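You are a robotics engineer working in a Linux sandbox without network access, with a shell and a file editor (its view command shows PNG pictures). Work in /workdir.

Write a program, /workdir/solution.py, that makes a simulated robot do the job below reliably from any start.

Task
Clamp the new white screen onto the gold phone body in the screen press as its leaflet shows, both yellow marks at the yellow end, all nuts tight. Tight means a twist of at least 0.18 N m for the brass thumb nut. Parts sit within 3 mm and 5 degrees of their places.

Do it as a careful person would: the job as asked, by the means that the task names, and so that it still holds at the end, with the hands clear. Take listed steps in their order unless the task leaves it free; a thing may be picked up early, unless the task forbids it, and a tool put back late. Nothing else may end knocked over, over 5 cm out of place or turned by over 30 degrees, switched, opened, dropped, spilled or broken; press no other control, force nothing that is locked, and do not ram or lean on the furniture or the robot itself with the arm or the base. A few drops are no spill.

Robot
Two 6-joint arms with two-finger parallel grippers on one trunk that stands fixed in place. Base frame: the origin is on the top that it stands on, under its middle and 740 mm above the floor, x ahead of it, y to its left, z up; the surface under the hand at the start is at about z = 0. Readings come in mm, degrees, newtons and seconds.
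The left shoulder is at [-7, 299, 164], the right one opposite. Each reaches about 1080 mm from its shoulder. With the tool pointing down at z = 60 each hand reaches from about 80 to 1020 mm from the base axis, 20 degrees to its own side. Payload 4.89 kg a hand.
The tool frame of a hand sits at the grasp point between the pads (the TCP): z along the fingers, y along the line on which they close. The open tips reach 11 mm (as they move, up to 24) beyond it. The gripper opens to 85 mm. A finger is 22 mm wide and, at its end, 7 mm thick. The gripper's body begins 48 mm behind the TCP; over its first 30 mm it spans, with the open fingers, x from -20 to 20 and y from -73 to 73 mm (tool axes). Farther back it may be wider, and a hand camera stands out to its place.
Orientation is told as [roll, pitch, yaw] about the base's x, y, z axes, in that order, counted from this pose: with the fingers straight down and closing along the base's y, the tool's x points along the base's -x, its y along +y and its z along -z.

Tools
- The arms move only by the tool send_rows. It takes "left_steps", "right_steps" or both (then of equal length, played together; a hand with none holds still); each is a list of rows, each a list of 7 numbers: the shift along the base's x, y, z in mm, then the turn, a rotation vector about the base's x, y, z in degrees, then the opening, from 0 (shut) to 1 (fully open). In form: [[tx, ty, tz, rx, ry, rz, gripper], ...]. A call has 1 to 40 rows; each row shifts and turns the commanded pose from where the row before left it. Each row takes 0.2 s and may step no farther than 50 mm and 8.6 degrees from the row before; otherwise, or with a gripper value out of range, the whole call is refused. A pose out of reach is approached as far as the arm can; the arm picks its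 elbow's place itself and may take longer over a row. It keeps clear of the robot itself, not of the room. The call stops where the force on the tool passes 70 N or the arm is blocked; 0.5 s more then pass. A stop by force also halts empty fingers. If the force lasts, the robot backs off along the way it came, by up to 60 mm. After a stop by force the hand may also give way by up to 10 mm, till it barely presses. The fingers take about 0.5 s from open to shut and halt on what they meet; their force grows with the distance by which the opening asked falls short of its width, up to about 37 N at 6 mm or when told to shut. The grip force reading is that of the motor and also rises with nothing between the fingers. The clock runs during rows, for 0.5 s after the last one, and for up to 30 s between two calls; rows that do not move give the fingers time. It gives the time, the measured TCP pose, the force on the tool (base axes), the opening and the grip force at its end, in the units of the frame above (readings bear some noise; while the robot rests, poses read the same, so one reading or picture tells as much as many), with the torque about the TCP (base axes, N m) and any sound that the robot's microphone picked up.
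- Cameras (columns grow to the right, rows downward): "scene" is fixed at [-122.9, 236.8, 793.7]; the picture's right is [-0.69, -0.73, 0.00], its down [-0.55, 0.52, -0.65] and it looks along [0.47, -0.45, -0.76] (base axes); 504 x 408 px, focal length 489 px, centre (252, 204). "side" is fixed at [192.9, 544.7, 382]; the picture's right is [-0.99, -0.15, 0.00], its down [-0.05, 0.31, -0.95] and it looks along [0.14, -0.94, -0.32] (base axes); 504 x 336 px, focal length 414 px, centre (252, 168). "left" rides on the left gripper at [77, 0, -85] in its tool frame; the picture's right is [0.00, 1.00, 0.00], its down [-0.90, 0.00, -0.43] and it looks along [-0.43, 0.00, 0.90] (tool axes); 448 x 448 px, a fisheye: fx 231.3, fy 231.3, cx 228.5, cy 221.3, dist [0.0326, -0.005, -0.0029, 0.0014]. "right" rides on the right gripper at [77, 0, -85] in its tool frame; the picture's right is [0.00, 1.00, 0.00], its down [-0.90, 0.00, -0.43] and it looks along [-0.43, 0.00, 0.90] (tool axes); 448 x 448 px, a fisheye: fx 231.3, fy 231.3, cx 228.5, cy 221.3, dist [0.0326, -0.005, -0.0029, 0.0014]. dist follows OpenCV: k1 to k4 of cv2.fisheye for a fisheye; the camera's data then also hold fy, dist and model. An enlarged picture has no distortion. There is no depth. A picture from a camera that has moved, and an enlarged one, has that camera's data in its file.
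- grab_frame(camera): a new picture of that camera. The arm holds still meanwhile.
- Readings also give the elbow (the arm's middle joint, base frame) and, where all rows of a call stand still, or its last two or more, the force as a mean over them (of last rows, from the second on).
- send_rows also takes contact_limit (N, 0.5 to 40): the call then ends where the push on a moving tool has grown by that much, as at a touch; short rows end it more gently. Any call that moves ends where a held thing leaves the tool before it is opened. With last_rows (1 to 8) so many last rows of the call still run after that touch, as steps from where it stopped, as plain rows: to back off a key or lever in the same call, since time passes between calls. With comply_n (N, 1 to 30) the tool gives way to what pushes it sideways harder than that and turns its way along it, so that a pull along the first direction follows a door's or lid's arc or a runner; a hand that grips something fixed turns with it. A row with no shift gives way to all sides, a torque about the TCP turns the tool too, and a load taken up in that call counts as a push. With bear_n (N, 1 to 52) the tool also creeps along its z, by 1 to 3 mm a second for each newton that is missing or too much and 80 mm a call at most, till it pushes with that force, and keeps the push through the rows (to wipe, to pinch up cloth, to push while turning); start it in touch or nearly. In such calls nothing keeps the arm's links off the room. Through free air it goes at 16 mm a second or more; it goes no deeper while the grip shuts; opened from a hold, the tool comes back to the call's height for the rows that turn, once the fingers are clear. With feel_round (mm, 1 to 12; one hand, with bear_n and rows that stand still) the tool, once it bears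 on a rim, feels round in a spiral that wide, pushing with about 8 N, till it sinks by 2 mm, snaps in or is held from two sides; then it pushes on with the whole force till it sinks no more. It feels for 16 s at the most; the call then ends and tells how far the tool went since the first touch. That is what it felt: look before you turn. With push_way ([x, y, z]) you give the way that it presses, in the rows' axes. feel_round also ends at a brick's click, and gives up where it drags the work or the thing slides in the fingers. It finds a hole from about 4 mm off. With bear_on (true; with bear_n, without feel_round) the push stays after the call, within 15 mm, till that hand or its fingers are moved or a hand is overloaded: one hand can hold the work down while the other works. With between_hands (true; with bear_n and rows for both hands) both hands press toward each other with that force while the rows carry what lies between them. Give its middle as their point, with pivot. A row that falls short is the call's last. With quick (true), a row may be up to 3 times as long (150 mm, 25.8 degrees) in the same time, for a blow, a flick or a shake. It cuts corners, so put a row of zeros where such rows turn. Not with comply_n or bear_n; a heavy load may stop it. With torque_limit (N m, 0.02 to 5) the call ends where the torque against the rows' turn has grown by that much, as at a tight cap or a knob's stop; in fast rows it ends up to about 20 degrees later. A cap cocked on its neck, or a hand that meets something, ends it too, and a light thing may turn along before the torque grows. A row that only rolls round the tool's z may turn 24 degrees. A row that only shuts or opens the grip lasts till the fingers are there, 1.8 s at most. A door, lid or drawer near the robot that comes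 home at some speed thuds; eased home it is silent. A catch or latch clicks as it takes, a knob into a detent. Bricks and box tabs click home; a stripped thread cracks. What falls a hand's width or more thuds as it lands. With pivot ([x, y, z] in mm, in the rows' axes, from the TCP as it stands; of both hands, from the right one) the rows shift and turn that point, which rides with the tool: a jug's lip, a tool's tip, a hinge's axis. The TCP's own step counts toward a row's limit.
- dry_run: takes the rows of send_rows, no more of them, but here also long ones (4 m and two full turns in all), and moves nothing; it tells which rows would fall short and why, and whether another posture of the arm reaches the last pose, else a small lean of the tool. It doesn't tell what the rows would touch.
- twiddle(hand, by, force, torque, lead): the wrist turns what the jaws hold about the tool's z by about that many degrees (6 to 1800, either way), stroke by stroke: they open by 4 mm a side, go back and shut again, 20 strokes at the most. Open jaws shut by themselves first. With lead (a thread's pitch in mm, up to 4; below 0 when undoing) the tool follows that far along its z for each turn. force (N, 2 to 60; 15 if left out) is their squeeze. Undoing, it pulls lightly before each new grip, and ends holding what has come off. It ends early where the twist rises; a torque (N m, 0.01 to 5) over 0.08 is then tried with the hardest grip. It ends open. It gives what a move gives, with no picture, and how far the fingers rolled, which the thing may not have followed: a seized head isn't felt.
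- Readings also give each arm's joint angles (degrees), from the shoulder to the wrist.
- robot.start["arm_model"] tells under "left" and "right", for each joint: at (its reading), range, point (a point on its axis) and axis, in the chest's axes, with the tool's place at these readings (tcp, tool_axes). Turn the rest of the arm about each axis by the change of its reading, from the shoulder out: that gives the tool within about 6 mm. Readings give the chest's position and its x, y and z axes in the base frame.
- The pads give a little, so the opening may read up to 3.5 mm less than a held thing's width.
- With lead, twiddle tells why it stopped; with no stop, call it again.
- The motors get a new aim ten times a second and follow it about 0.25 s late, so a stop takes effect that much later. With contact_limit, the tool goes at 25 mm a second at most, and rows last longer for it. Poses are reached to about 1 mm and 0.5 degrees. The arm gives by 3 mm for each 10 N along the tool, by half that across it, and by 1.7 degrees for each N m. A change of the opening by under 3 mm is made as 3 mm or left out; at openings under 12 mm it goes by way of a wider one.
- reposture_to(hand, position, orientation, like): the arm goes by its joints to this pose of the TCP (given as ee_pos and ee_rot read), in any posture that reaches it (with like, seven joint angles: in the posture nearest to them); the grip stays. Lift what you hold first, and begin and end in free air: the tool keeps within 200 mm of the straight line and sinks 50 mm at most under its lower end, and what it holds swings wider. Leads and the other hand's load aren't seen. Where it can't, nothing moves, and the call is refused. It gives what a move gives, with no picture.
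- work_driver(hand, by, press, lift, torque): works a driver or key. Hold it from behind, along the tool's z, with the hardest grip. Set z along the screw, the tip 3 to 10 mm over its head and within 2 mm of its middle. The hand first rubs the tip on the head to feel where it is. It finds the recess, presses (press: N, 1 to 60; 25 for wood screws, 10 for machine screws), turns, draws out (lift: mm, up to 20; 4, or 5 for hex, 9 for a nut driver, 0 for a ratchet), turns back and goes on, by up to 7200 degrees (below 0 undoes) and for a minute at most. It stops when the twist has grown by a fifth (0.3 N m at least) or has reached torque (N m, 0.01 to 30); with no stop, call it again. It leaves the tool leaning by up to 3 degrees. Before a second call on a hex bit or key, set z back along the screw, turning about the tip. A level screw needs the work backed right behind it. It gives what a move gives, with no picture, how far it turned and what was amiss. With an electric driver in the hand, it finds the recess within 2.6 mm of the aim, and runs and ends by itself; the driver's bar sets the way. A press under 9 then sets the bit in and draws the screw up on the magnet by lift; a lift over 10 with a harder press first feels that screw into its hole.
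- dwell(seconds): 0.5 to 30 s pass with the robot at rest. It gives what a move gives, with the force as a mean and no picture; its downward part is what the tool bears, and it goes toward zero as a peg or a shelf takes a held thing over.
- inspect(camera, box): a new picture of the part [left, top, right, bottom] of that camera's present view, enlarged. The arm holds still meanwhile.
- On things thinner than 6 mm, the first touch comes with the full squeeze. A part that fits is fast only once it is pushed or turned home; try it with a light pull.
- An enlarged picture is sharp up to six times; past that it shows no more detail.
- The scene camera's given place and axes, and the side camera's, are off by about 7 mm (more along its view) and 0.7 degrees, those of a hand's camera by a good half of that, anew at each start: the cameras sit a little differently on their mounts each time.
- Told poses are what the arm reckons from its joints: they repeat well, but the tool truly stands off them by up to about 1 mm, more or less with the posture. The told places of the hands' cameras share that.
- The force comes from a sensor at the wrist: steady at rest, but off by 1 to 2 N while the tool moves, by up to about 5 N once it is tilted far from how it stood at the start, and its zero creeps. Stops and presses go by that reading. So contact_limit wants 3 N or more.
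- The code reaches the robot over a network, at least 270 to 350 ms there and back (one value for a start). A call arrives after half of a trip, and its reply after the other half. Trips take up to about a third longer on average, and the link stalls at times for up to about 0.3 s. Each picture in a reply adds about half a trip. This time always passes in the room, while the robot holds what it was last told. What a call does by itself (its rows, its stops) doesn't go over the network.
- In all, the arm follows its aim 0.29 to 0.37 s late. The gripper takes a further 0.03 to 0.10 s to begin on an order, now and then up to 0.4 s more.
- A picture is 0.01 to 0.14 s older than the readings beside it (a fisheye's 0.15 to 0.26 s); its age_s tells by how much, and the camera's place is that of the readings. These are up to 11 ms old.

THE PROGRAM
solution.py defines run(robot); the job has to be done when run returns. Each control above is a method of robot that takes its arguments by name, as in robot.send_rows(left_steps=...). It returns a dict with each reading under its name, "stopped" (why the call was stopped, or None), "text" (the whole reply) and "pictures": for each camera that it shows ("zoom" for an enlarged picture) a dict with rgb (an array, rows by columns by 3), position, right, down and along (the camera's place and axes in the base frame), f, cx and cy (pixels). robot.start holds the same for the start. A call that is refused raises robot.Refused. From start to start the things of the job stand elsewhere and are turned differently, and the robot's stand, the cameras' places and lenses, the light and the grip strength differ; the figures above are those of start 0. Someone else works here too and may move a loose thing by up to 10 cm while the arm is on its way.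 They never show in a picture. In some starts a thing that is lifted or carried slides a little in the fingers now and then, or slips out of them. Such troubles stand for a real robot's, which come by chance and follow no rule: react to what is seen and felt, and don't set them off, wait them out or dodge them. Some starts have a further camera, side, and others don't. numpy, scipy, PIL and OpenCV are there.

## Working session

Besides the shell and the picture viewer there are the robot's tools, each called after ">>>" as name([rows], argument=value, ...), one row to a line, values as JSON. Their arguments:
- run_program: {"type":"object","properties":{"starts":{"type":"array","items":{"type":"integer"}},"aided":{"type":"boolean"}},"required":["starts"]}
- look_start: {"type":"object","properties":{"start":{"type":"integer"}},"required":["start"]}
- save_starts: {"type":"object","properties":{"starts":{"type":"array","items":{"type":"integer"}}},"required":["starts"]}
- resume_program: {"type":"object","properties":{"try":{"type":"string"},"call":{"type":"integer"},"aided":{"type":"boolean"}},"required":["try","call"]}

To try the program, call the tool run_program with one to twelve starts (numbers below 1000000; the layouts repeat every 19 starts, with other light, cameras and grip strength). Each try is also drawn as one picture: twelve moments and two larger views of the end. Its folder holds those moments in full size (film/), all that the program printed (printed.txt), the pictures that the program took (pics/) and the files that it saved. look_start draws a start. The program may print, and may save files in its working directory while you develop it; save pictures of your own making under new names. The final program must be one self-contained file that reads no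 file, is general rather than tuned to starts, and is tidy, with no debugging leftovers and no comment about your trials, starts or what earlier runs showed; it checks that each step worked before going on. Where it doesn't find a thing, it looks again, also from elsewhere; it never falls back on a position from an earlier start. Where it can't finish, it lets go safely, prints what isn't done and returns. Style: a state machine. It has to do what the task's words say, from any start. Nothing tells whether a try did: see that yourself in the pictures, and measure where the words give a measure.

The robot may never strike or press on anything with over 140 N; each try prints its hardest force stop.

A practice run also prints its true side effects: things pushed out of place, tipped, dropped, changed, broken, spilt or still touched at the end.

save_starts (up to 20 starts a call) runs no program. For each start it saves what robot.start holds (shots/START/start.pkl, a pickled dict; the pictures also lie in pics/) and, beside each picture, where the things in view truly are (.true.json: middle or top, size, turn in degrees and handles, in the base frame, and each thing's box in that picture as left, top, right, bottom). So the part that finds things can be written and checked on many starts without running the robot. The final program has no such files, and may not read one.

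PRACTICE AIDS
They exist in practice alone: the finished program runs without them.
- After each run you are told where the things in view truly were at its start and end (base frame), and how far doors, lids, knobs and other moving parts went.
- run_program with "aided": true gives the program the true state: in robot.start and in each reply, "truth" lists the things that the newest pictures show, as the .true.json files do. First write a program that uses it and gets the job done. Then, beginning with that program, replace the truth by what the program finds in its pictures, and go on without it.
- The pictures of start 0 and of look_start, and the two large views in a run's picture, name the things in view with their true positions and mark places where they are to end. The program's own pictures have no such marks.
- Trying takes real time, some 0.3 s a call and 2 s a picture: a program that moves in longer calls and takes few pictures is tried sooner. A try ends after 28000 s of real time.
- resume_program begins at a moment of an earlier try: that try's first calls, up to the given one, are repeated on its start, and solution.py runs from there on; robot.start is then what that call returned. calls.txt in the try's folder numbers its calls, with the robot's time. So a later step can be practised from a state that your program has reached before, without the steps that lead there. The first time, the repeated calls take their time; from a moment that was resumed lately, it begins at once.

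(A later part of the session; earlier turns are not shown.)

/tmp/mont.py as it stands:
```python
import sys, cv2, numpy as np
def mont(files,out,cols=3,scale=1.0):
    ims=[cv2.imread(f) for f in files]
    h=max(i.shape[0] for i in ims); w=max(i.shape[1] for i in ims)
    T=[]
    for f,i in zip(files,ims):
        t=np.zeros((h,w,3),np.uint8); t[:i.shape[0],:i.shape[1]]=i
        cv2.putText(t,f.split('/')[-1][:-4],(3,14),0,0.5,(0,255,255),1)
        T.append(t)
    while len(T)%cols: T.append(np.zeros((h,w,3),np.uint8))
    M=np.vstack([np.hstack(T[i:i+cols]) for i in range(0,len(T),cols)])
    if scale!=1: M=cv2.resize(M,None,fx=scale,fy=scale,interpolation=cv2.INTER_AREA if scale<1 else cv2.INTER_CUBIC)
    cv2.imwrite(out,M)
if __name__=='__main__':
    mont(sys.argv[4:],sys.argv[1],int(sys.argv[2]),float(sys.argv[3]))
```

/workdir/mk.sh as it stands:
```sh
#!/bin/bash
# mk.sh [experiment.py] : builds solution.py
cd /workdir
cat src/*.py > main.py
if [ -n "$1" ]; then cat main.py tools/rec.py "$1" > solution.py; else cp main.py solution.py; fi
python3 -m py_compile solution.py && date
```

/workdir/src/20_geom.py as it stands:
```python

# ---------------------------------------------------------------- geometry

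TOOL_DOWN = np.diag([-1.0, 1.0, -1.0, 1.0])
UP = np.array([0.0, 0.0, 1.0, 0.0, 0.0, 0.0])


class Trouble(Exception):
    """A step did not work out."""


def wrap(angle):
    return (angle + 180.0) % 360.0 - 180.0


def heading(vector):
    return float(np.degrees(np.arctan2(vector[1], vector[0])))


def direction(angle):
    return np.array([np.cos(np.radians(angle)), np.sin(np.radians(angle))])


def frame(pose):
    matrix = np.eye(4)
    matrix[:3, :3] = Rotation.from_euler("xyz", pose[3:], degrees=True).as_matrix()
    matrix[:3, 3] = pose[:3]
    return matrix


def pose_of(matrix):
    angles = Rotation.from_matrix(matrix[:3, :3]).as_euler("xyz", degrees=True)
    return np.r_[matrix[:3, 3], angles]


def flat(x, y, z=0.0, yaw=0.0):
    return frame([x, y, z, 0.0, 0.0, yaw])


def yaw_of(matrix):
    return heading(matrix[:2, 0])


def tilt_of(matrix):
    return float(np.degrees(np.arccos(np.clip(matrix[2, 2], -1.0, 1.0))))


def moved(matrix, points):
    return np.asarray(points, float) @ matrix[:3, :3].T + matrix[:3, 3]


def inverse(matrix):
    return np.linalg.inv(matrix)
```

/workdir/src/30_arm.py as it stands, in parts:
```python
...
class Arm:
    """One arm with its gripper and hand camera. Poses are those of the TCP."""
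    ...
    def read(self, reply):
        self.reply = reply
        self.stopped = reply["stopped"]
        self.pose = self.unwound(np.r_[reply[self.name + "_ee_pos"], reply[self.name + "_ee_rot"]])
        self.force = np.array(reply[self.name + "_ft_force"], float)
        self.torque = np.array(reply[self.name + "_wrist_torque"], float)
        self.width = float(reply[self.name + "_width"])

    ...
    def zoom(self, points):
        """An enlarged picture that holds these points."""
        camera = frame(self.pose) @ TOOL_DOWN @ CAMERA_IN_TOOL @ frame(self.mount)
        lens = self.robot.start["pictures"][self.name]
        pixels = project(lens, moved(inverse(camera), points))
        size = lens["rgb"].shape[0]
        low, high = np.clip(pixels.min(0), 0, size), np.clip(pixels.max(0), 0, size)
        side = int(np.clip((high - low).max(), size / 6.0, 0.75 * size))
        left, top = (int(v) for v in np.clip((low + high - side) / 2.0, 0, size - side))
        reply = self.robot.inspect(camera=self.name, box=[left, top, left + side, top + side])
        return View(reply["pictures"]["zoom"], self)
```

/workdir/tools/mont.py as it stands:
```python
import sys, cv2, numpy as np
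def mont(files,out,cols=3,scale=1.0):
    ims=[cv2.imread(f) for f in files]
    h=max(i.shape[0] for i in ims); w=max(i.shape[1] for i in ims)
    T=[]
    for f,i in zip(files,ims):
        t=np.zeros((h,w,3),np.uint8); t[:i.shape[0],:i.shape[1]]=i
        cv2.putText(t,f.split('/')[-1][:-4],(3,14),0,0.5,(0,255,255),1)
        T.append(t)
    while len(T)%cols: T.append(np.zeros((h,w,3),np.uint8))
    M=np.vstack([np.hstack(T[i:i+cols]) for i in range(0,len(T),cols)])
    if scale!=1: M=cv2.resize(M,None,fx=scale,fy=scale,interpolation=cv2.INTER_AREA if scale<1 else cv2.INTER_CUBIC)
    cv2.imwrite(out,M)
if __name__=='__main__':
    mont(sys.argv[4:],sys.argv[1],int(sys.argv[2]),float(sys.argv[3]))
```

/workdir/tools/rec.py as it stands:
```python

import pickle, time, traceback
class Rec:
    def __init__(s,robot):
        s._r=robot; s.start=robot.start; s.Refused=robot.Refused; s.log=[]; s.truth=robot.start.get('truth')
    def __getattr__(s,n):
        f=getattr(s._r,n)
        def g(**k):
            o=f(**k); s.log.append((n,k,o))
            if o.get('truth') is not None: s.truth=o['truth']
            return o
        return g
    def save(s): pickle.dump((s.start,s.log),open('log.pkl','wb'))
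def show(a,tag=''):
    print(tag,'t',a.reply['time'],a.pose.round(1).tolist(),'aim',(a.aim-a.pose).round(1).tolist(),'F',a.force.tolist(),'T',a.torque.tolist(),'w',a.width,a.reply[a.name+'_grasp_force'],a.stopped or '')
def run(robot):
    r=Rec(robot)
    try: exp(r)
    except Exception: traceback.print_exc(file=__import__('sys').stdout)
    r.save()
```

>>> run_program(starts=[0,1,2,3,4,5,6,7,8,9], aided=true)

```text
start 0: the program ran to its end; ended at 19 s after 10 calls; force stops 0; side effects: none; picture: runs/007_start0/film.png
truly, at the start (base frame, mm): gold phone body middle [184.0, -25.0, 4.0], turned 69.0 degrees; new white screen middle [262.0, -216.0, 15.0], turned -102.0 degrees; red pressure plate middle [445.0, -241.0, 17.0], turned -3.0 degrees; orange buffer middle [113.0, -260.0, 8.0], turned 50.0 degrees; orange buffer middle [301.0, -443.0, 8.0], turned -139.0 degrees; orange buffer middle [499.0, -448.0, 8.0], turned -133.0 degrees; orange buffer middle [198.0, -284.0, 8.0], turned -59.0 degrees; brass thumb nut middle [275.0, -348.0, 7.0], turned 87.0 degrees; brass thumb nut middle [371.0, -421.0, 7.0], turned 67.0 degrees; brass thumb nut middle [348.0, -336.0, 7.0], turned 21.0 degrees; brass thumb nut middle [427.0, -385.0, 7.0], turned -118.0 degrees; screen press leaflet middle [619.0, -195.0, 133.0], turned -90.0 degrees; folded orange t-shirt middle [270.0, -712.0, 29.0], turned -89.0 degrees; folded orange t-shirt middle [277.0, -709.0, 9.0], turned -91.0 degrees; rear housing middle [356.0, 220.0, 14.0], turned -90.0 degrees; bar phone leaflet middle [620.0, 365.0, 133.0], turned -90.0 degrees
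truly, at the end (base frame, mm): gold phone body middle [184.0, -25.0, 4.0], turned 69.0 degrees; new white screen middle [262.0, -216.0, 15.0], turned -102.0 degrees; red pressure plate middle [445.0, -241.0, 17.0], turned -3.0 degrees; orange buffer middle [113.0, -260.0, 8.0], turned 50.0 degrees; orange buffer middle [301.0, -443.0, 8.0], turned -139.0 degrees; orange buffer middle [499.0, -448.0, 8.0], turned -133.0 degrees; orange buffer middle [198.0, -284.0, 8.0], turned -59.0 degrees; brass thumb nut middle [275.0, -348.0, 7.0], turned 87.0 degrees; brass thumb nut middle [371.0, -421.0, 7.0], turned 67.0 degrees; brass thumb nut middle [348.0, -336.0, 7.0], turned 21.0 degrees; brass thumb nut middle [427.0, -385.0, 7.0], turned -118.0 degrees; screen rest middle [262.0, -216.0, 7.0], turned -102.0 degrees; bar phone leaflet middle [620.0, 365.0, 133.0], turned -90.0 degrees; steel inner frame middle [416.0, 345.0, 4.0], turned -90.0 degrees; number keypad middle [416.0, 505.0, 3.0], turned -90.0 degrees; call key strip middle [346.0, 505.0, 3.0], turned -90.0 degrees
(np.float64(33.47371357576732), np.float64(419.7798929276353), np.float64(505.4638933534165), np.float64(18.526304044843023)) [33.4, -12.8, 0.0, 103.7, 90.8, 90.1, -18.6] (np.float64(24.828324193982326), np.float64(340.6662710985737), np.float64(505.06495911539855), np.float64(-24.72829103646301)) [-24.8, -24.0, 0.0, 103.7, 79.7, 90.0, -24.7]

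start 1: the program ran to its end; ended at 19 s after 10 calls; force stops 0; side effects: none; picture: runs/007_start1/film.png
truly, at the start (base frame, mm): gold phone body middle [200.0, -84.0, 4.0], turned -109.0 degrees; new white screen middle [259.0, -292.0, 15.0], turned -89.0 degrees; red pressure plate middle [436.0, -238.0, 17.0], turned -6.0 degrees; orange buffer middle [324.0, -206.0, 8.0], turned 16.0 degrees; orange buffer middle [397.0, -343.0, 8.0], turned 137.0 degrees; orange buffer middle [154.0, -311.0, 8.0], turned 162.0 degrees; orange buffer middle [425.0, -129.0, 8.0], turned -67.0 degrees; brass thumb nut middle [319.0, -371.0, 7.0], turned 108.0 degrees; brass thumb nut middle [247.0, -448.0, 7.0], turned 4.0 degrees; brass thumb nut middle [461.0, -389.0, 7.0], turned 13.0 degrees; brass thumb nut middle [379.0, -452.0, 7.0], turned -102.0 degrees; screen press leaflet middle [619.0, -195.0, 133.0], turned -90.0 degrees; folded orange t-shirt middle [270.0, -712.0, 29.0], turned -89.0 degrees; folded orange t-shirt middle [277.0, -709.0, 9.0], turned -91.0 degrees; rear housing middle [356.0, 220.0, 14.0], turned -90.0 degrees; screen rest middle [259.0, -292.0, 7.0], turned -89.0 degrees
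truly, at the end (base frame, mm): gold phone body middle [200.0, -84.0, 4.0], turned -109.0 degrees; new white screen middle [259.0, -292.0, 15.0], turned -89.0 degrees; red pressure plate middle [436.0, -238.0, 17.0], turned -6.0 degrees; orange buffer middle [324.0, -206.0, 8.0], turned 16.0 degrees; orange buffer middle [397.0, -343.0, 8.0], turned 137.0 degrees; orange buffer middle [154.0, -311.0, 8.0], turned 162.0 degrees; orange buffer middle [425.0, -129.0, 8.0], turned -67.0 degrees; brass thumb nut middle [319.0, -371.0, 7.0], turned 108.0 degrees; brass thumb nut middle [247.0, -448.0, 7.0], turned 4.0 degrees; brass thumb nut middle [461.0, -389.0, 7.0], turned 13.0 degrees; brass thumb nut middle [379.0, -452.0, 7.0], turned -102.0 degrees; bar phone leaflet middle [620.0, 365.0, 133.0], turned -90.0 degrees; steel inner frame middle [416.0, 345.0, 4.0], turned -90.0 degrees; number keypad middle [416.0, 505.0, 3.0], turned -90.0 degrees; call key strip middle [346.0, 505.0, 3.0], turned -90.0 degrees; screen rest middle [259.0, -292.0, 7.0], turned -89.0 degrees
(np.float64(33.60589974759789), np.float64(419.596793107991), np.float64(504.7217052390736), np.float64(18.394335426022497)) [33.6, -12.8, 0.0, 103.8, 91.0, 90.2, -18.4] (np.float64(24.94406807691003), np.float64(339.65013147407006), np.float64(505.1571469830247), np.float64(-24.844101348782594)) [-24.9, -24.1, 0.0, 103.7, 79.6, 89.9, -24.8]

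start 2: the program ran to its end; ended at 18 s after 10 calls; force stops 0; side effects: none; picture: runs/007_start2/film.png
truly, at the start (base frame, mm): gold phone body middle [142.0, -171.0, 4.0], turned 178.0 degrees; new white screen middle [249.0, -267.0, 15.0], turned -89.0 degrees; red pressure plate middle [447.0, -181.0, 17.0], turned 0.0 degrees; orange buffer middle [428.0, -360.0, 8.0], turned 171.0 degrees; orange buffer middle [225.0, -330.0, 8.0], turned 120.0 degrees; orange buffer middle [467.0, -488.0, 8.0], turned -128.0 degrees; orange buffer middle [271.0, -126.0, 8.0], turned -57.0 degrees; brass thumb nut middle [348.0, -307.0, 7.0], turned 52.0 degrees; brass thumb nut middle [219.0, -440.0, 7.0], turned -93.0 degrees; brass thumb nut middle [443.0, -317.0, 7.0], turned -113.0 degrees; brass thumb nut middle [271.0, -397.0, 7.0], turned -170.0 degrees; folded orange t-shirt middle [270.0, -712.0, 29.0], turned -89.0 degrees; folded orange t-shirt middle [277.0, -709.0, 9.0], turned -91.0 degrees; screen press leaflet middle [619.0, -195.0, 133.0], turned -90.0 degrees; rear housing middle [356.0, 220.0, 14.0], turned -90.0 degrees; screen rest middle [249.0, -267.0, 7.0], turned -89.0 degrees
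truly, at the end (base frame, mm): gold phone body middle [142.0, -171.0, 4.0], turned 178.0 degrees; new white screen middle [249.0, -267.0, 15.0], turned -89.0 degrees; red pressure plate middle [447.0, -181.0, 17.0], turned 0.0 degrees; orange buffer middle [428.0, -360.0, 8.0], turned 171.0 degrees; orange buffer middle [225.0, -330.0, 8.0], turned 120.0 degrees; orange buffer middle [467.0, -488.0, 8.0], turned -128.0 degrees; orange buffer middle [271.0, -126.0, 8.0], turned -57.0 degrees; brass thumb nut middle [348.0, -307.0, 7.0], turned 52.0 degrees; brass thumb nut middle [219.0, -440.0, 7.0], turned -93.0 degrees; brass thumb nut middle [443.0, -317.0, 7.0], turned -113.0 degrees; brass thumb nut middle [271.0, -397.0, 7.0], turned -170.0 degrees; bar phone leaflet middle [620.0, 365.0, 133.0], turned -90.0 degrees; screen rest middle [249.0, -267.0, 7.0], turned -89.0 degrees; number keypad middle [416.0, 505.0, 3.0], turned -90.0 degrees; steel inner frame middle [416.0, 345.0, 4.0], turned -90.0 degrees; call key strip middle [346.0, 505.0, 3.0], turned -90.0 degrees
(np.float64(33.4889254076284), np.float64(420.189826150039), np.float64(505.2269021493605), np.float64(18.51107459237158)) [33.5, -12.7, 0.0, 103.7, 90.9, 90.0, -18.5] (np.float64(24.982964394934648), np.float64(340.6719443699865), np.float64(504.89998868087724), np.float64(-24.982997803278217)) [-25.0, -24.0, 0.0, 103.8, 79.8, 89.9, -25.0]

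start 3: the program ran to its end; ended at 20 s after 10 calls; force stops 0; side effects: none; picture: runs/007_start3/film.png
truly, at the start (base frame, mm): gold phone body middle [151.0, -71.0, 4.0], turned 74.0 degrees; new white screen middle [296.0, -270.0, 15.0], turned -90.0 degrees; red pressure plate middle [439.0, -228.0, 17.0], turned 10.0 degrees; orange buffer middle [414.0, -355.0, 8.0], turned 160.0 degrees; orange buffer middle [88.0, -225.0, 8.0], turned 103.0 degrees; orange buffer middle [246.0, -464.0, 8.0], turned 113.0 degrees; orange buffer middle [217.0, -153.0, 8.0], turned 177.0 degrees; brass thumb nut middle [469.0, -335.0, 7.0], turned 66.0 degrees; brass thumb nut middle [345.0, -431.0, 7.0], turned 89.0 degrees; brass thumb nut middle [309.0, -361.0, 7.0], turned 98.0 degrees; brass thumb nut middle [452.0, -398.0, 7.0], turned 111.0 degrees; screen press leaflet middle [619.0, -195.0, 133.0], turned -90.0 degrees; rear housing middle [356.0, 220.0, 14.0], turned -90.0 degrees; folded orange t-shirt middle [270.0, -712.0, 29.0], turned -89.0 degrees; folded orange t-shirt middle [277.0, -709.0, 9.0], turned -91.0 degrees; screen rest middle [296.0, -270.0, 7.0], turned -90.0 degrees
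truly, at the end (base frame, mm): gold phone body middle [151.0, -71.0, 4.0], turned 74.0 degrees; new white screen middle [296.0, -270.0, 15.0], turned -90.0 degrees; red pressure plate middle [439.0, -228.0, 17.0], turned 10.0 degrees; orange buffer middle [414.0, -355.0, 8.0], turned 160.0 degrees; orange buffer middle [88.0, -225.0, 8.0], turned 103.0 degrees; orange buffer middle [246.0, -464.0, 8.0], turned 113.0 degrees; orange buffer middle [217.0, -153.0, 8.0], turned 177.0 degrees; brass thumb nut middle [469.0, -335.0, 7.0], turned 66.0 degrees; brass thumb nut middle [345.0, -431.0, 7.0], turned 89.0 degrees; brass thumb nut middle [309.0, -361.0, 7.0], turned 98.0 degrees; brass thumb nut middle [452.0, -398.0, 7.0], turned 111.0 degrees; bar phone leaflet middle [620.0, 365.0, 133.0], turned -90.0 degrees; screen rest middle [296.0, -270.0, 7.0], turned -90.0 degrees; number keypad middle [416.0, 505.0, 3.0], turned -90.0 degrees; steel inner frame middle [416.0, 345.0, 4.0], turned -90.0 degrees; call key strip middle [346.0, 505.0, 3.0], turned -90.0 degrees
(np.float64(33.413018390053196), np.float64(419.9185159051694), np.float64(505.62333416230865), np.float64(18.786981609946785)) [33.4, -12.8, 0.0, 103.7, 90.9, 90.0, -18.8] (np.float64(24.946330312001713), np.float64(340.0567030825339), np.float64(504.6176296078545), np.float64(-24.946363684427)) [-24.9, -24.0, 0.0, 103.8, 79.7, 89.9, -24.9]

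start 4: the program ran to its end; ended at 19 s after 10 calls; force stops 0; side effects: none; picture: runs/007_start4/film.png
truly, at the start (base frame, mm): gold phone body middle [275.0, -165.0, 4.0], turned -101.0 degrees; new white screen middle [236.0, -282.0, 15.0], turned -78.0 degrees; red pressure plate middle [451.0, -220.0, 17.0], turned 0.0 degrees; orange buffer middle [562.0, -446.0, 8.0], turned 157.0 degrees; orange buffer middle [358.0, -239.0, 8.0], turned -28.0 degrees; orange buffer middle [165.0, -400.0, 8.0], turned 152.0 degrees; orange buffer middle [431.0, -445.0, 8.0], turned 159.0 degrees; brass thumb nut middle [367.0, -379.0, 7.0], turned 81.0 degrees; brass thumb nut middle [303.0, -364.0, 7.0], turned 122.0 degrees; brass thumb nut middle [436.0, -344.0, 7.0], turned 68.0 degrees; brass thumb nut middle [479.0, -478.0, 7.0], turned -76.0 degrees; screen press leaflet middle [619.0, -195.0, 133.0], turned -90.0 degrees; folded orange t-shirt middle [270.0, -712.0, 29.0], turned -89.0 degrees; folded orange t-shirt middle [277.0, -709.0, 9.0], turned -91.0 degrees; rear housing middle [356.0, 220.0, 14.0], turned -90.0 degrees; screen rest middle [236.0, -282.0, 7.0], turned -78.0 degrees
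truly, at the end (base frame, mm): gold phone body middle [275.0, -165.0, 4.0], turned -101.0 degrees; new white screen middle [236.0, -282.0, 15.0], turned -78.0 degrees; red pressure plate middle [451.0, -220.0, 17.0], turned 0.0 degrees; orange buffer middle [562.0, -446.0, 8.0], turned 157.0 degrees; orange buffer middle [358.0, -239.0, 8.0], turned -28.0 degrees; orange buffer middle [165.0, -400.0, 8.0], turned 152.0 degrees; orange buffer middle [431.0, -445.0, 8.0], turned 159.0 degrees; brass thumb nut middle [367.0, -379.0, 7.0], turned 81.0 degrees; brass thumb nut middle [303.0, -364.0, 7.0], turned 122.0 degrees; brass thumb nut middle [436.0, -344.0, 7.0], turned 68.0 degrees; brass thumb nut middle [479.0, -478.0, 7.0], turned -76.0 degrees; bar phone leaflet middle [620.0, 365.0, 133.0], turned -90.0 degrees; steel inner frame middle [416.0, 345.0, 4.0], turned -90.0 degrees; number keypad middle [416.0, 505.0, 3.0], turned -90.0 degrees; screen rest middle [236.0, -282.0, 7.0], turned -78.0 degrees; call key strip middle [346.0, 505.0, 3.0], turned -90.0 degrees
(np.float64(33.37820875048966), np.float64(419.7958849082831), np.float64(505.4019592244306), np.float64(18.52177363718223)) [33.3, -12.8, 0.0, 103.7, 90.7, 89.9, -18.5] (np.float64(24.911899187990286), np.float64(339.84781577889225), np.float64(504.70328783364903), np.float64(-24.911932526607437)) [-24.9, -24.1, 0.0, 103.8, 79.7, 89.9, -24.8]

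start 5: the program ran to its end; ended at 19 s after 10 calls; force stops 0; side effects: none; picture: runs/007_start5/film.png
truly, at the start (base frame, mm): gold phone body middle [157.0, -81.0, 4.0], turned -173.0 degrees; new white screen middle [214.0, -200.0, 15.0], turned -94.0 degrees; red pressure plate middle [390.0, -161.0, 17.0], turned 0.0 degrees; orange buffer middle [444.0, -417.0, 8.0], turned 100.0 degrees; orange buffer middle [252.0, -65.0, 8.0], turned 76.0 degrees; orange buffer middle [403.0, -286.0, 8.0], turned 172.0 degrees; orange buffer middle [238.0, -271.0, 8.0], turned -64.0 degrees; brass thumb nut middle [281.0, -338.0, 7.0], turned 118.0 degrees; brass thumb nut middle [224.0, -327.0, 7.0], turned -50.0 degrees; brass thumb nut middle [339.0, -287.0, 7.0], turned 38.0 degrees; brass thumb nut middle [298.0, -401.0, 7.0], turned 100.0 degrees; folded orange t-shirt middle [220.0, -662.0, 29.0], turned -89.0 degrees; folded orange t-shirt middle [227.0, -659.0, 9.0], turned -91.0 degrees; screen press leaflet middle [569.0, -145.0, 133.0], turned -90.0 degrees; screen rest middle [214.0, -200.0, 7.0], turned -94.0 degrees; rear housing middle [306.0, 270.0, 14.0], turned -90.0 degrees
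truly, at the end (base frame, mm): gold phone body middle [157.0, -81.0, 4.0], turned -173.0 degrees; new white screen middle [214.0, -200.0, 15.0], turned -94.0 degrees; red pressure plate middle [390.0, -161.0, 17.0], turned 0.0 degrees; orange buffer middle [444.0, -417.0, 8.0], turned 100.0 degrees; orange buffer middle [252.0, -65.0, 8.0], turned 76.0 degrees; orange buffer middle [403.0, -286.0, 8.0], turned 172.0 degrees; orange buffer middle [238.0, -271.0, 8.0], turned -64.0 degrees; brass thumb nut middle [281.0, -338.0, 7.0], turned 118.0 degrees; brass thumb nut middle [224.0, -327.0, 7.0], turned -50.0 degrees; brass thumb nut middle [339.0, -287.0, 7.0], turned 38.0 degrees; brass thumb nut middle [298.0, -401.0, 7.0], turned 100.0 degrees; bar phone leaflet middle [570.0, 415.0, 133.0], turned -90.0 degrees; screen press leaflet middle [569.0, -145.0, 133.0], turned -90.0 degrees; screen rest middle [214.0, -200.0, 7.0], turned -94.0 degrees; steel inner frame middle [366.0, 395.0, 4.0], turned -90.0 degrees; number keypad middle [366.0, 555.0, 3.0], turned -90.0 degrees
(np.float64(33.47823268155183), np.float64(420.60381525483996), np.float64(505.5727803487794), np.float64(18.62178511469716)) [33.5, -12.7, 0.0, 103.7, 90.9, 90.2, -18.5] (np.float64(24.906547804663845), np.float64(340.35354682663393), np.float64(505.0256734216984), np.float64(-24.906581138022155)) [-24.9, -24.0, 0.0, 103.7, 79.7, 90.0, -24.9]

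start 6: the program ran to its end; ended at 20 s after 10 calls; force stops 0; side effects: none; picture: runs/007_start6/film.png
truly, at the start (base frame, mm): gold phone body middle [166.0, -231.0, 4.0], turned -143.0 degrees; new white screen middle [226.0, -428.0, 15.0], turned -59.0 degrees; red pressure plate middle [445.0, -410.0, 17.0], turned 3.0 degrees; orange buffer middle [76.0, -611.0, 8.0], turned 44.0 degrees; orange buffer middle [369.0, -528.0, 8.0], turned 139.0 degrees; orange buffer middle [436.0, -674.0, 8.0], turned 11.0 degrees; orange buffer middle [179.0, -680.0, 8.0], turned 156.0 degrees; brass thumb nut middle [251.0, -532.0, 7.0], turned 132.0 degrees; brass thumb nut middle [329.0, -607.0, 7.0], turned 43.0 degrees; brass thumb nut middle [324.0, -552.0, 7.0], turned 27.0 degrees; brass thumb nut middle [371.0, -689.0, 7.0], turned -74.0 degrees; rear housing middle [356.0, 20.0, 14.0], turned -90.0 degrees; folded orange t-shirt middle [270.0, -912.0, 29.0], turned -89.0 degrees; folded orange t-shirt middle [277.0, -909.0, 9.0], turned -91.0 degrees; steel inner frame middle [416.0, 145.0, 4.0], turned -90.0 degrees; new display middle [281.0, 160.0, 3.0], turned -90.0 degrees
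truly, at the end (base frame, mm): gold phone body middle [166.0, -231.0, 4.0], turned -143.0 degrees; new white screen middle [226.0, -428.0, 15.0], turned -59.0 degrees; red pressure plate middle [445.0, -410.0, 17.0], turned 3.0 degrees; orange buffer middle [76.0, -611.0, 8.0], turned 44.0 degrees; orange buffer middle [369.0, -528.0, 8.0], turned 139.0 degrees; orange buffer middle [436.0, -674.0, 8.0], turned 11.0 degrees; orange buffer middle [179.0, -680.0, 8.0], turned 156.0 degrees; brass thumb nut middle [251.0, -532.0, 7.0], turned 132.0 degrees; brass thumb nut middle [329.0, -607.0, 7.0], turned 43.0 degrees; brass thumb nut middle [324.0, -552.0, 7.0], turned 27.0 degrees; brass thumb nut middle [371.0, -689.0, 7.0], turned -74.0 degrees; rear housing middle [356.0, 20.0, 14.0], turned -90.0 degrees; number keypad middle [416.0, 305.0, 3.0], turned -90.0 degrees; call key strip middle [346.0, 305.0, 3.0], turned -90.0 degrees; steel inner frame middle [416.0, 145.0, 4.0], turned -90.0 degrees; new display middle [281.0, 160.0, 3.0], turned -90.0 degrees
(np.float64(33.355988916741104), np.float64(418.07927541605386), np.float64(503.85208451369937), np.float64(18.343967450972666)) [33.4, -13.0, 0.0, 103.9, 91.0, 89.9, -18.4] (np.float64(24.983496681281014), np.float64(339.57857722643394), np.float64(504.8142274217146), np.float64(-24.883465780035994)) [-24.9, -24.1, 0.0, 103.8, 79.6, 90.0, -24.8]

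start 7: the program ran to its end; ended at 18 s after 10 calls; force stops 0; side effects: none; picture: runs/007_start7/film.png
truly, at the start (base frame, mm): gold phone body middle [144.0, -122.0, 4.0], turned -69.0 degrees; new white screen middle [287.0, -222.0, 15.0], turned -94.0 degrees; red pressure plate middle [433.0, -224.0, 17.0], turned 2.0 degrees; orange buffer middle [171.0, -421.0, 8.0], turned 121.0 degrees; orange buffer middle [153.0, -235.0, 8.0], turned -68.0 degrees; orange buffer middle [307.0, -282.0, 8.0], turned -55.0 degrees; orange buffer middle [307.0, -483.0, 8.0], turned -101.0 degrees; brass thumb nut middle [470.0, -343.0, 7.0], turned 88.0 degrees; brass thumb nut middle [235.0, -319.0, 7.0], turned -109.0 degrees; brass thumb nut middle [368.0, -359.0, 7.0], turned 73.0 degrees; brass thumb nut middle [248.0, -376.0, 7.0], turned -147.0 degrees; screen press leaflet middle [619.0, -195.0, 133.0], turned -90.0 degrees; folded orange t-shirt middle [270.0, -712.0, 29.0], turned -89.0 degrees; folded orange t-shirt middle [277.0, -709.0, 9.0], turned -91.0 degrees; screen rest middle [287.0, -222.0, 7.0], turned -94.0 degrees; rear housing middle [356.0, 220.0, 14.0], turned -90.0 degrees
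truly, at the end (base frame, mm): gold phone body middle [144.0, -122.0, 4.0], turned -69.0 degrees; new white screen middle [287.0, -222.0, 15.0], turned -94.0 degrees; red pressure plate middle [433.0, -224.0, 17.0], turned 2.0 degrees; orange buffer middle [171.0, -421.0, 8.0], turned 121.0 degrees; orange buffer middle [153.0, -235.0, 8.0], turned -68.0 degrees; orange buffer middle [307.0, -282.0, 8.0], turned -55.0 degrees; orange buffer middle [307.0, -483.0, 8.0], turned -101.0 degrees; brass thumb nut middle [470.0, -343.0, 7.0], turned 88.0 degrees; brass thumb nut middle [235.0, -319.0, 7.0], turned -109.0 degrees; brass thumb nut middle [368.0, -359.0, 7.0], turned 73.0 degrees; brass thumb nut middle [248.0, -376.0, 7.0], turned -147.0 degrees; screen rest middle [287.0, -222.0, 7.0], turned -94.0 degrees; bar phone leaflet middle [620.0, 365.0, 133.0], turned -90.0 degrees; steel inner frame middle [416.0, 345.0, 4.0], turned -90.0 degrees; number keypad middle [416.0, 505.0, 3.0], turned -90.0 degrees; call key strip middle [346.0, 505.0, 3.0], turned -90.0 degrees
(np.float64(33.56113530993689), np.float64(421.2195778503645), np.float64(506.4934172570239), np.float64(18.438821056678744)) [33.6, -12.6, 0.0, 103.4, 90.7, 90.1, -18.4] (np.float64(24.921982514281268), np.float64(340.1536371075131), np.float64(504.57131156794645), np.float64(-24.922015862804294)) [-24.9, -24.1, 0.0, 103.8, 79.8, 89.9, -24.8]

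start 8: the program ran to its end; ended at 18 s after 10 calls; force stops 0; side effects: none; picture: runs/007_start8/film.png
truly, at the start (base frame, mm): gold phone body middle [203.0, -275.0, 4.0], turned 79.0 degrees; new white screen middle [229.0, -363.0, 15.0], turned -92.0 degrees; red pressure plate middle [394.0, -309.0, 17.0], turned 2.0 degrees; orange buffer middle [340.0, -539.0, 8.0], turned -155.0 degrees; orange buffer middle [360.0, -414.0, 8.0], turned -177.0 degrees; orange buffer middle [206.0, -124.0, 8.0], turned 164.0 degrees; orange buffer middle [304.0, -265.0, 8.0], turned -16.0 degrees; brass thumb nut middle [280.0, -452.0, 7.0], turned 131.0 degrees; brass thumb nut middle [216.0, -427.0, 7.0], turned 131.0 degrees; brass thumb nut middle [279.0, -535.0, 7.0], turned -120.0 degrees; brass thumb nut middle [391.0, -501.0, 7.0], turned 16.0 degrees; folded orange t-shirt middle [220.0, -812.0, 29.0], turned -89.0 degrees; folded orange t-shirt middle [227.0, -809.0, 9.0], turned -91.0 degrees; bar phone leaflet middle [570.0, 265.0, 133.0], turned -90.0 degrees; screen press leaflet middle [569.0, -295.0, 133.0], turned -90.0 degrees; rear housing middle [306.0, 120.0, 14.0], turned -90.0 degrees
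truly, at the end (base frame, mm): gold phone body middle [203.0, -275.0, 4.0], turned 79.0 degrees; new white screen middle [229.0, -363.0, 15.0], turned -92.0 degrees; red pressure plate middle [394.0, -309.0, 17.0], turned 2.0 degrees; orange buffer middle [340.0, -539.0, 8.0], turned -155.0 degrees; orange buffer middle [360.0, -414.0, 8.0], turned -177.0 degrees; orange buffer middle [206.0, -124.0, 8.0], turned 164.0 degrees; orange buffer middle [304.0, -265.0, 8.0], turned -16.0 degrees; brass thumb nut middle [280.0, -452.0, 7.0], turned 131.0 degrees; brass thumb nut middle [216.0, -427.0, 7.0], turned 131.0 degrees; brass thumb nut middle [279.0, -535.0, 7.0], turned -120.0 degrees; brass thumb nut middle [391.0, -501.0, 7.0], turned 16.0 degrees; bar phone leaflet middle [570.0, 265.0, 133.0], turned -90.0 degrees; number keypad middle [366.0, 405.0, 3.0], turned -90.0 degrees; rear housing middle [306.0, 120.0, 14.0], turned -90.0 degrees; call key strip middle [296.0, 405.0, 3.0], turned -90.0 degrees; screen press leaflet middle [569.0, -295.0, 133.0], turned -90.0 degrees
(np.float64(33.64911908020043), np.float64(420.8631573078429), np.float64(505.96768173643363), np.float64(18.251139918849077)) [33.7, -12.6, 0.0, 103.6, 90.9, 90.3, -18.3] (np.float64(24.735298667443722), np.float64(340.1217576104181), np.float64(504.4903218864455), np.float64(-24.635298667443713)) [-24.8, -24.1, 0.0, 103.9, 79.8, 89.9, -24.7]

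start 9: the program ran to its end; ended at 19 s after 10 calls; force stops 0; side effects: none; picture: runs/007_start9/film.png
truly, at the start (base frame, mm): gold phone body middle [249.0, -109.0, 4.0], turned -110.0 degrees; new white screen middle [239.0, -222.0, 15.0], turned -96.0 degrees; red pressure plate middle [395.0, -175.0, 17.0], turned 0.0 degrees; orange buffer middle [127.0, -323.0, 8.0], turned 0.0 degrees; orange buffer middle [210.0, -290.0, 8.0], turned 92.0 degrees; orange buffer middle [174.0, -400.0, 8.0], turned -154.0 degrees; orange buffer middle [58.0, -107.0, 8.0], turned -166.0 degrees; brass thumb nut middle [308.0, -338.0, 7.0], turned 84.0 degrees; brass thumb nut middle [304.0, -427.0, 7.0], turned -97.0 degrees; brass thumb nut middle [374.0, -317.0, 7.0], turned 122.0 degrees; brass thumb nut middle [437.0, -352.0, 7.0], turned 139.0 degrees; screen press leaflet middle [569.0, -145.0, 133.0], turned -90.0 degrees; folded orange t-shirt middle [220.0, -662.0, 29.0], turned -89.0 degrees; folded orange t-shirt middle [227.0, -659.0, 9.0], turned -91.0 degrees; screen rest middle [239.0, -222.0, 7.0], turned -96.0 degrees; rear housing middle [306.0, 270.0, 14.0], turned -90.0 degrees
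truly, at the end (base frame, mm): gold phone body middle [249.0, -109.0, 4.0], turned -110.0 degrees; new white screen middle [239.0, -222.0, 15.0], turned -96.0 degrees; red pressure plate middle [395.0, -175.0, 17.0], turned 0.0 degrees; orange buffer middle [127.0, -323.0, 8.0], turned 0.0 degrees; orange buffer middle [210.0, -290.0, 8.0], turned 92.0 degrees; orange buffer middle [174.0, -400.0, 8.0], turned -154.0 degrees; orange buffer middle [58.0, -107.0, 8.0], turned -166.0 degrees; brass thumb nut middle [308.0, -338.0, 7.0], turned 84.0 degrees; brass thumb nut middle [304.0, -427.0, 7.0], turned -97.0 degrees; brass thumb nut middle [374.0, -317.0, 7.0], turned 122.0 degrees; brass thumb nut middle [437.0, -352.0, 7.0], turned 139.0 degrees; bar phone leaflet middle [570.0, 415.0, 133.0], turned -90.0 degrees; screen press leaflet middle [569.0, -145.0, 133.0], turned -90.0 degrees; screen rest middle [239.0, -222.0, 7.0], turned -96.0 degrees; steel inner frame middle [366.0, 395.0, 4.0], turned -90.0 degrees; number keypad middle [366.0, 555.0, 3.0], turned -90.0 degrees
(np.float64(33.45473892945563), np.float64(420.21913689981733), np.float64(505.51190827414695), np.float64(18.245157277636554)) [33.5, -12.7, 0.0, 103.6, 90.7, 90.1, -18.2] (np.float64(24.887595819294805), np.float64(339.94410190577), np.float64(504.9284932580217), np.float64(-24.78762903545739)) [-24.9, -24.1, 0.0, 103.8, 79.7, 89.9, -24.8]
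```

```bash
cd /workdir; python3 tools/mont.py pics/m.png 4 1 $(for s in 4 6 9; do ls runs/007_start$s/pics/*right.png | grep -v 000_; ls runs/007_start$s/pics/*zoom.png | sed -n 2p; done)
```

```text
(no output)
```

View /workdir/pics/m.png

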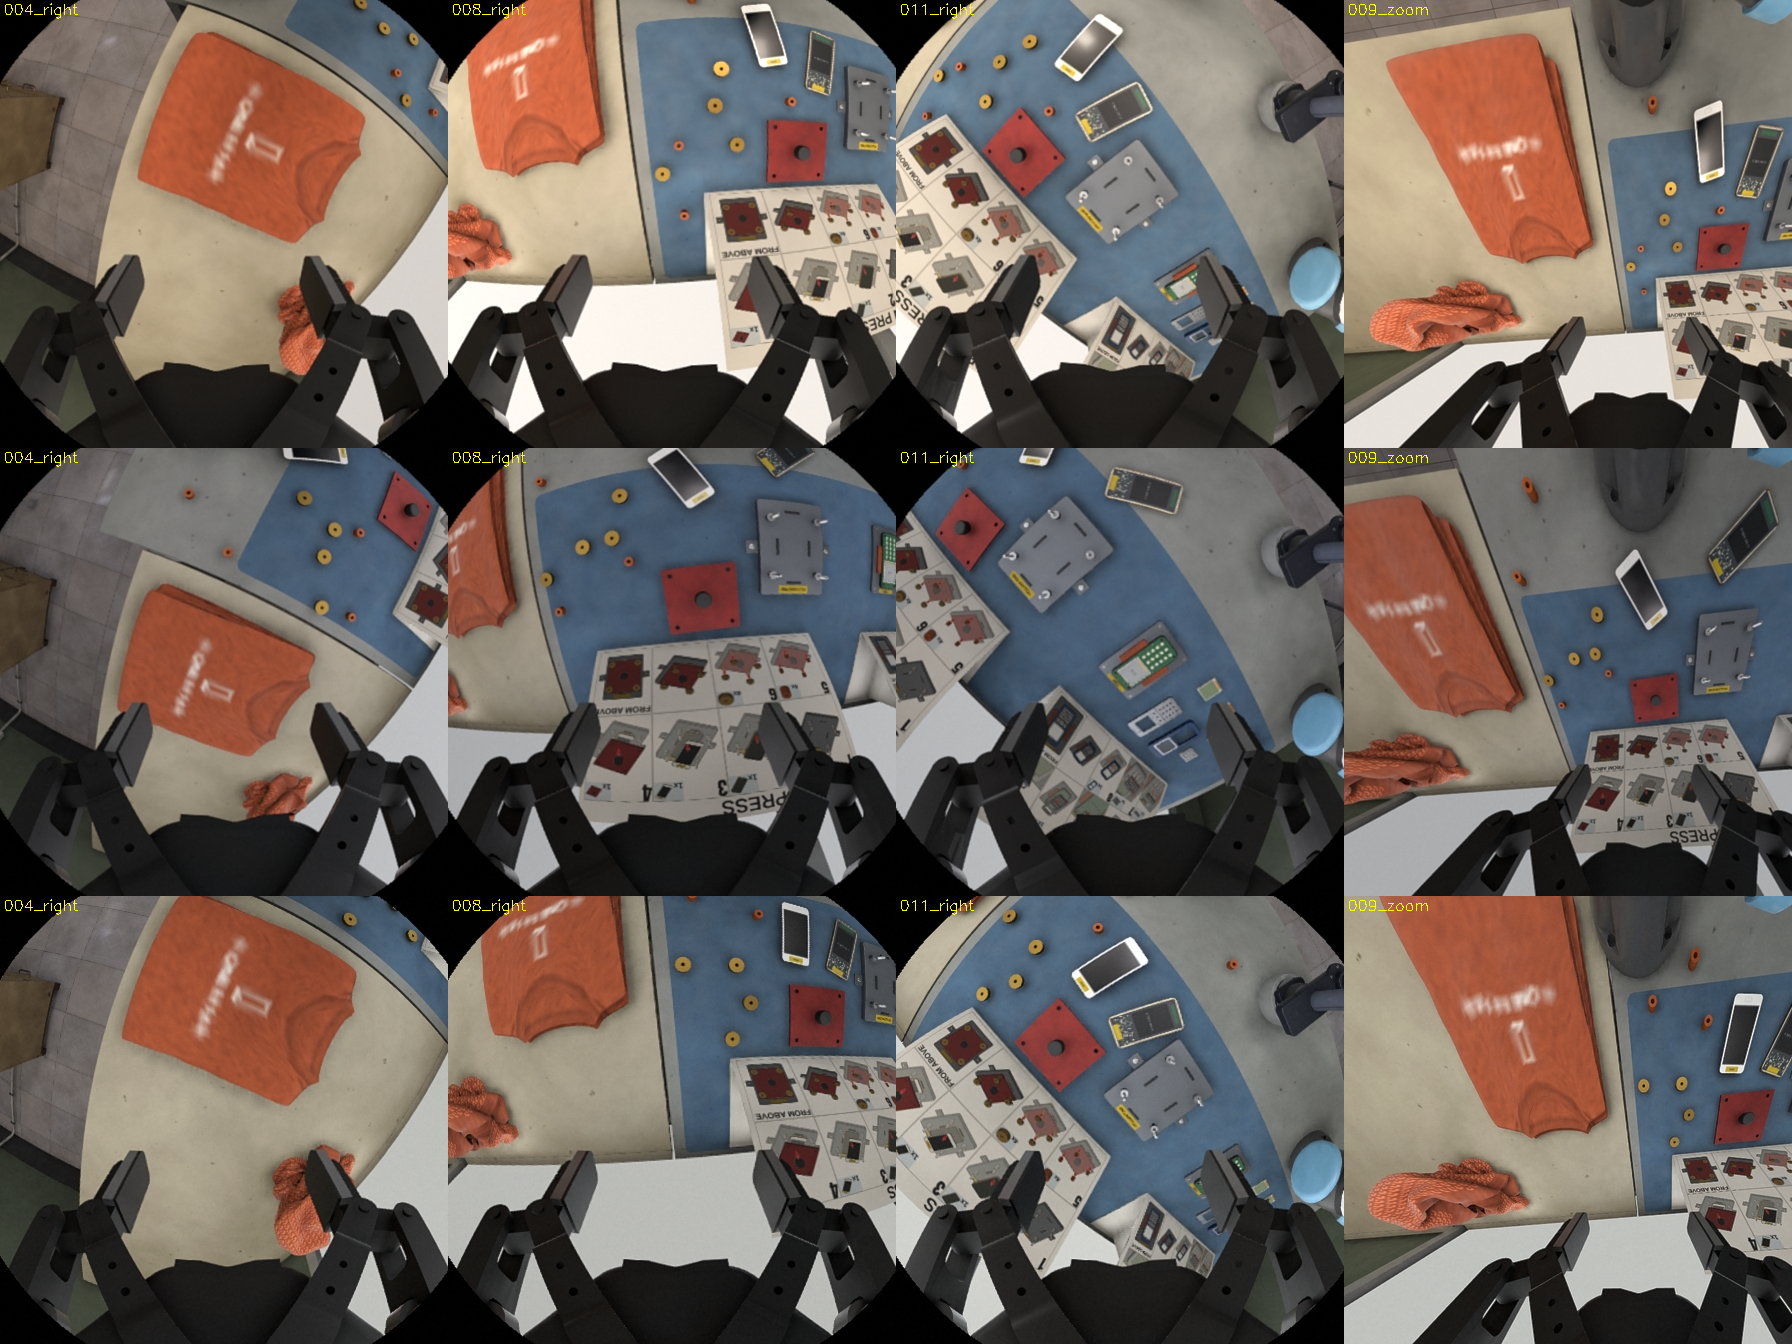

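```bash
cd /workdir; sed -i '/^TOOL_DOWN/d' src/20_geom.py
sed -i 's/camera = frame(self.pose) @ TOOL_DOWN @ CAMERA_IN_TOOL @ frame(self.mount)/camera = frame(self.pose) @ CAMERA_IN_HAND @ frame(self.mount)/' src/30_arm.py
cat > src/40_view.py <<'EOF'

# ---------------------------------------------------------------- pictures

CAMERA_IN_HAND = np.array([[0.0, 0.9026, 0.4305, -77.0],
                           [1.0, 0.0, 0.0, 0.0],
                           [0.0, 0.4305, -0.9026, 85.0],
                           [0.0, 0.0, 0.0, 1.0]])


def project(lens, points):
    """Pixels of points that are given in the camera's frame."""
    if lens.get("model") != "fisheye":
        plane = points[..., :2] / np.maximum(points[..., 2:], 1e-3)
    else:
        radius = np.maximum(np.hypot(points[..., 0], points[..., 1]), 1e-9)
        angle = np.minimum(np.arctan2(radius, points[..., 2]), 1.5)
        bent = angle * np.polyval([*lens["dist"][::-1], 1.0], angle ** 2)
        plane = points[..., :2] * (bent / radius)[..., None]
    return plane * [lens["f"], lens.get("fy", lens["f"])] + [lens["cx"] - 0.5, lens["cy"] - 0.5]


def tones(rgb):
    """Brightness, warmth (red over blue) and redness (red over green), all logarithmic."""
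    logs = np.log(np.asarray(rgb, np.float32) + 14.0)
    return np.stack([logs.mean(-1), logs[..., 0] - logs[..., 2], logs[..., 0] - logs[..., 1]], -1)


class View:
    """A picture of a hand camera, with the pose of the hand that took it."""

    def __init__(self, picture, arm):
        self.lens = picture
        self.arm = arm
        self.rgb = np.asarray(picture["rgb"], np.float32)
        self.hand = frame(arm.pose)
        self.opening = arm.width
        self.told = np.eye(4)
        self.told[:3] = np.array([picture[key] for key in ("right", "down", "along", "position")], float).T

    def camera(self):
        return self.told @ frame(self.arm.mount)

    def pixels(self, points):
        return project(self.lens, moved(inverse(self.camera()), points))

    def holds(self, pixels, margin=1.0):
        size = np.array(self.rgb.shape[1::-1])
        inside = np.all((pixels >= margin) & (pixels <= size - 1 - margin), -1)
        if self.lens.get("model") == "fisheye":
            inside &= np.linalg.norm(pixels - [self.lens["cx"], self.lens["cy"]], axis=-1) < 1.08 * self.lens["f"]
        return inside

    def sample(self, pixels, image=None):
        pixels = pixels.astype(np.float32)
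        image = self.rgb if image is None else image
        return cv2.remap(image, pixels[..., 0], pixels[..., 1], cv2.INTER_LINEAR, borderMode=cv2.BORDER_REPLICATE)

    def from_above(self, place, half, grain):
        """The picture as it falls on the xy plane of a frame: colours, where they are valid, and the points."""
        xs, ys = (np.arange(-int(h / grain), int(h / grain) + 1) * grain for h in half)
        points = moved(place, np.stack([*np.meshgrid(xs, ys), np.zeros((len(ys), len(xs)))], -1))
        pixels = self.pixels(points)
        spread = 0.4 * grain * self.lens["f"] / np.linalg.norm(place[:3, 3] - self.camera()[:3, 3])
        return self.sample(pixels, cv2.GaussianBlur(self.rgb, (0, 0), max(spread, 0.3))), self.holds(pixels), points

EOF
./mk.sh
cat > tools/off.py <<'EOF'
import sys,pickle,glob; sys.path.insert(0,'/workdir')
from main import *
import main as M
np.set_printoptions(suppress=True,precision=2,linewidth=170)
class FR:
    def __init__(s,st): s.start=st
def load(run):
    st,log=pickle.load(open(f'/workdir/runs/{run}/log.pkl','rb'))
    arms={h:Arm(FR(st),h) for h in('left','right')}; V=[]
    for i,(n,k,o) in enumerate(log):
        if 'right_ee_pos' in o:
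            for a in arms.values(): a.read(o)
        if n in('inspect','grab_frame') and k['camera'] in arms:
            v=View(list(o['pictures'].values())[0],arms[k['camera']]); v.call=i+1; v.truth=o.get('truth'); V.append(v)
    return st,log,arms,V
def grid(ims,out,cols):
    h=max(i.shape[0] for i in ims); w=max(i.shape[1] for i in ims); T=[]
    for i in ims:
        t=np.zeros((h,w,3),np.uint8); t[:i.shape[0],:i.shape[1]]=np.clip(i,0,255); T.append(t)
    while len(T)%cols: T.append(np.zeros((h,w,3),np.uint8))
    cv2.imwrite(out,np.vstack([np.hstack(T[i:i+cols]) for i in range(0,len(T),cols)])[:,:,::-1])
EOF
cat > /tmp/a.py <<'EOF'
import sys; sys.path.insert(0,'/workdir/tools')
from off import *
_,_,a4,V4=load('004_start0'); _,_,a5,V5=load('005_start0')
for a in (a4,a5):
    a['right'].mount=np.r_[CAMERA_IN_HAND[:3,:3].T@np.array([.3,-.5,-4.5]),0.33,0.1,0]
def o(v,x,y,z,yaw,half,g=0.25):
    im,ok,_=v.from_above(flat(x,y,z,yaw),half,g); im=im.copy()
    h,w=im.shape[:2]
    for k in range(-10,11):
        c=int(w//2+k*10/g); r=int(h//2+k*10/g)
        if 0<=c<w: im[::4,c]=(0,255,0) if k else (255,0,0)
        if 0<=r<h: im[r,::4]=(0,255,0) if k else (255,0,0)
    return im
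grid([o(V4[4],356.8,-38.8,12.5,0,(100,90)),o(V5[0],445,-241,6,87,(100,90)),o(V5[5],262,-216,16,-12,(100,40)),o(V5[7],184,-25,6,159,(100,40))],'pics/m.png',2)
im=cv2.imread('pics/m.png'); cv2.imwrite('pics/m.png',im[:721+330])
EOF
python3 /tmp/a.py
```

```text
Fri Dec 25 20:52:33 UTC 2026
```

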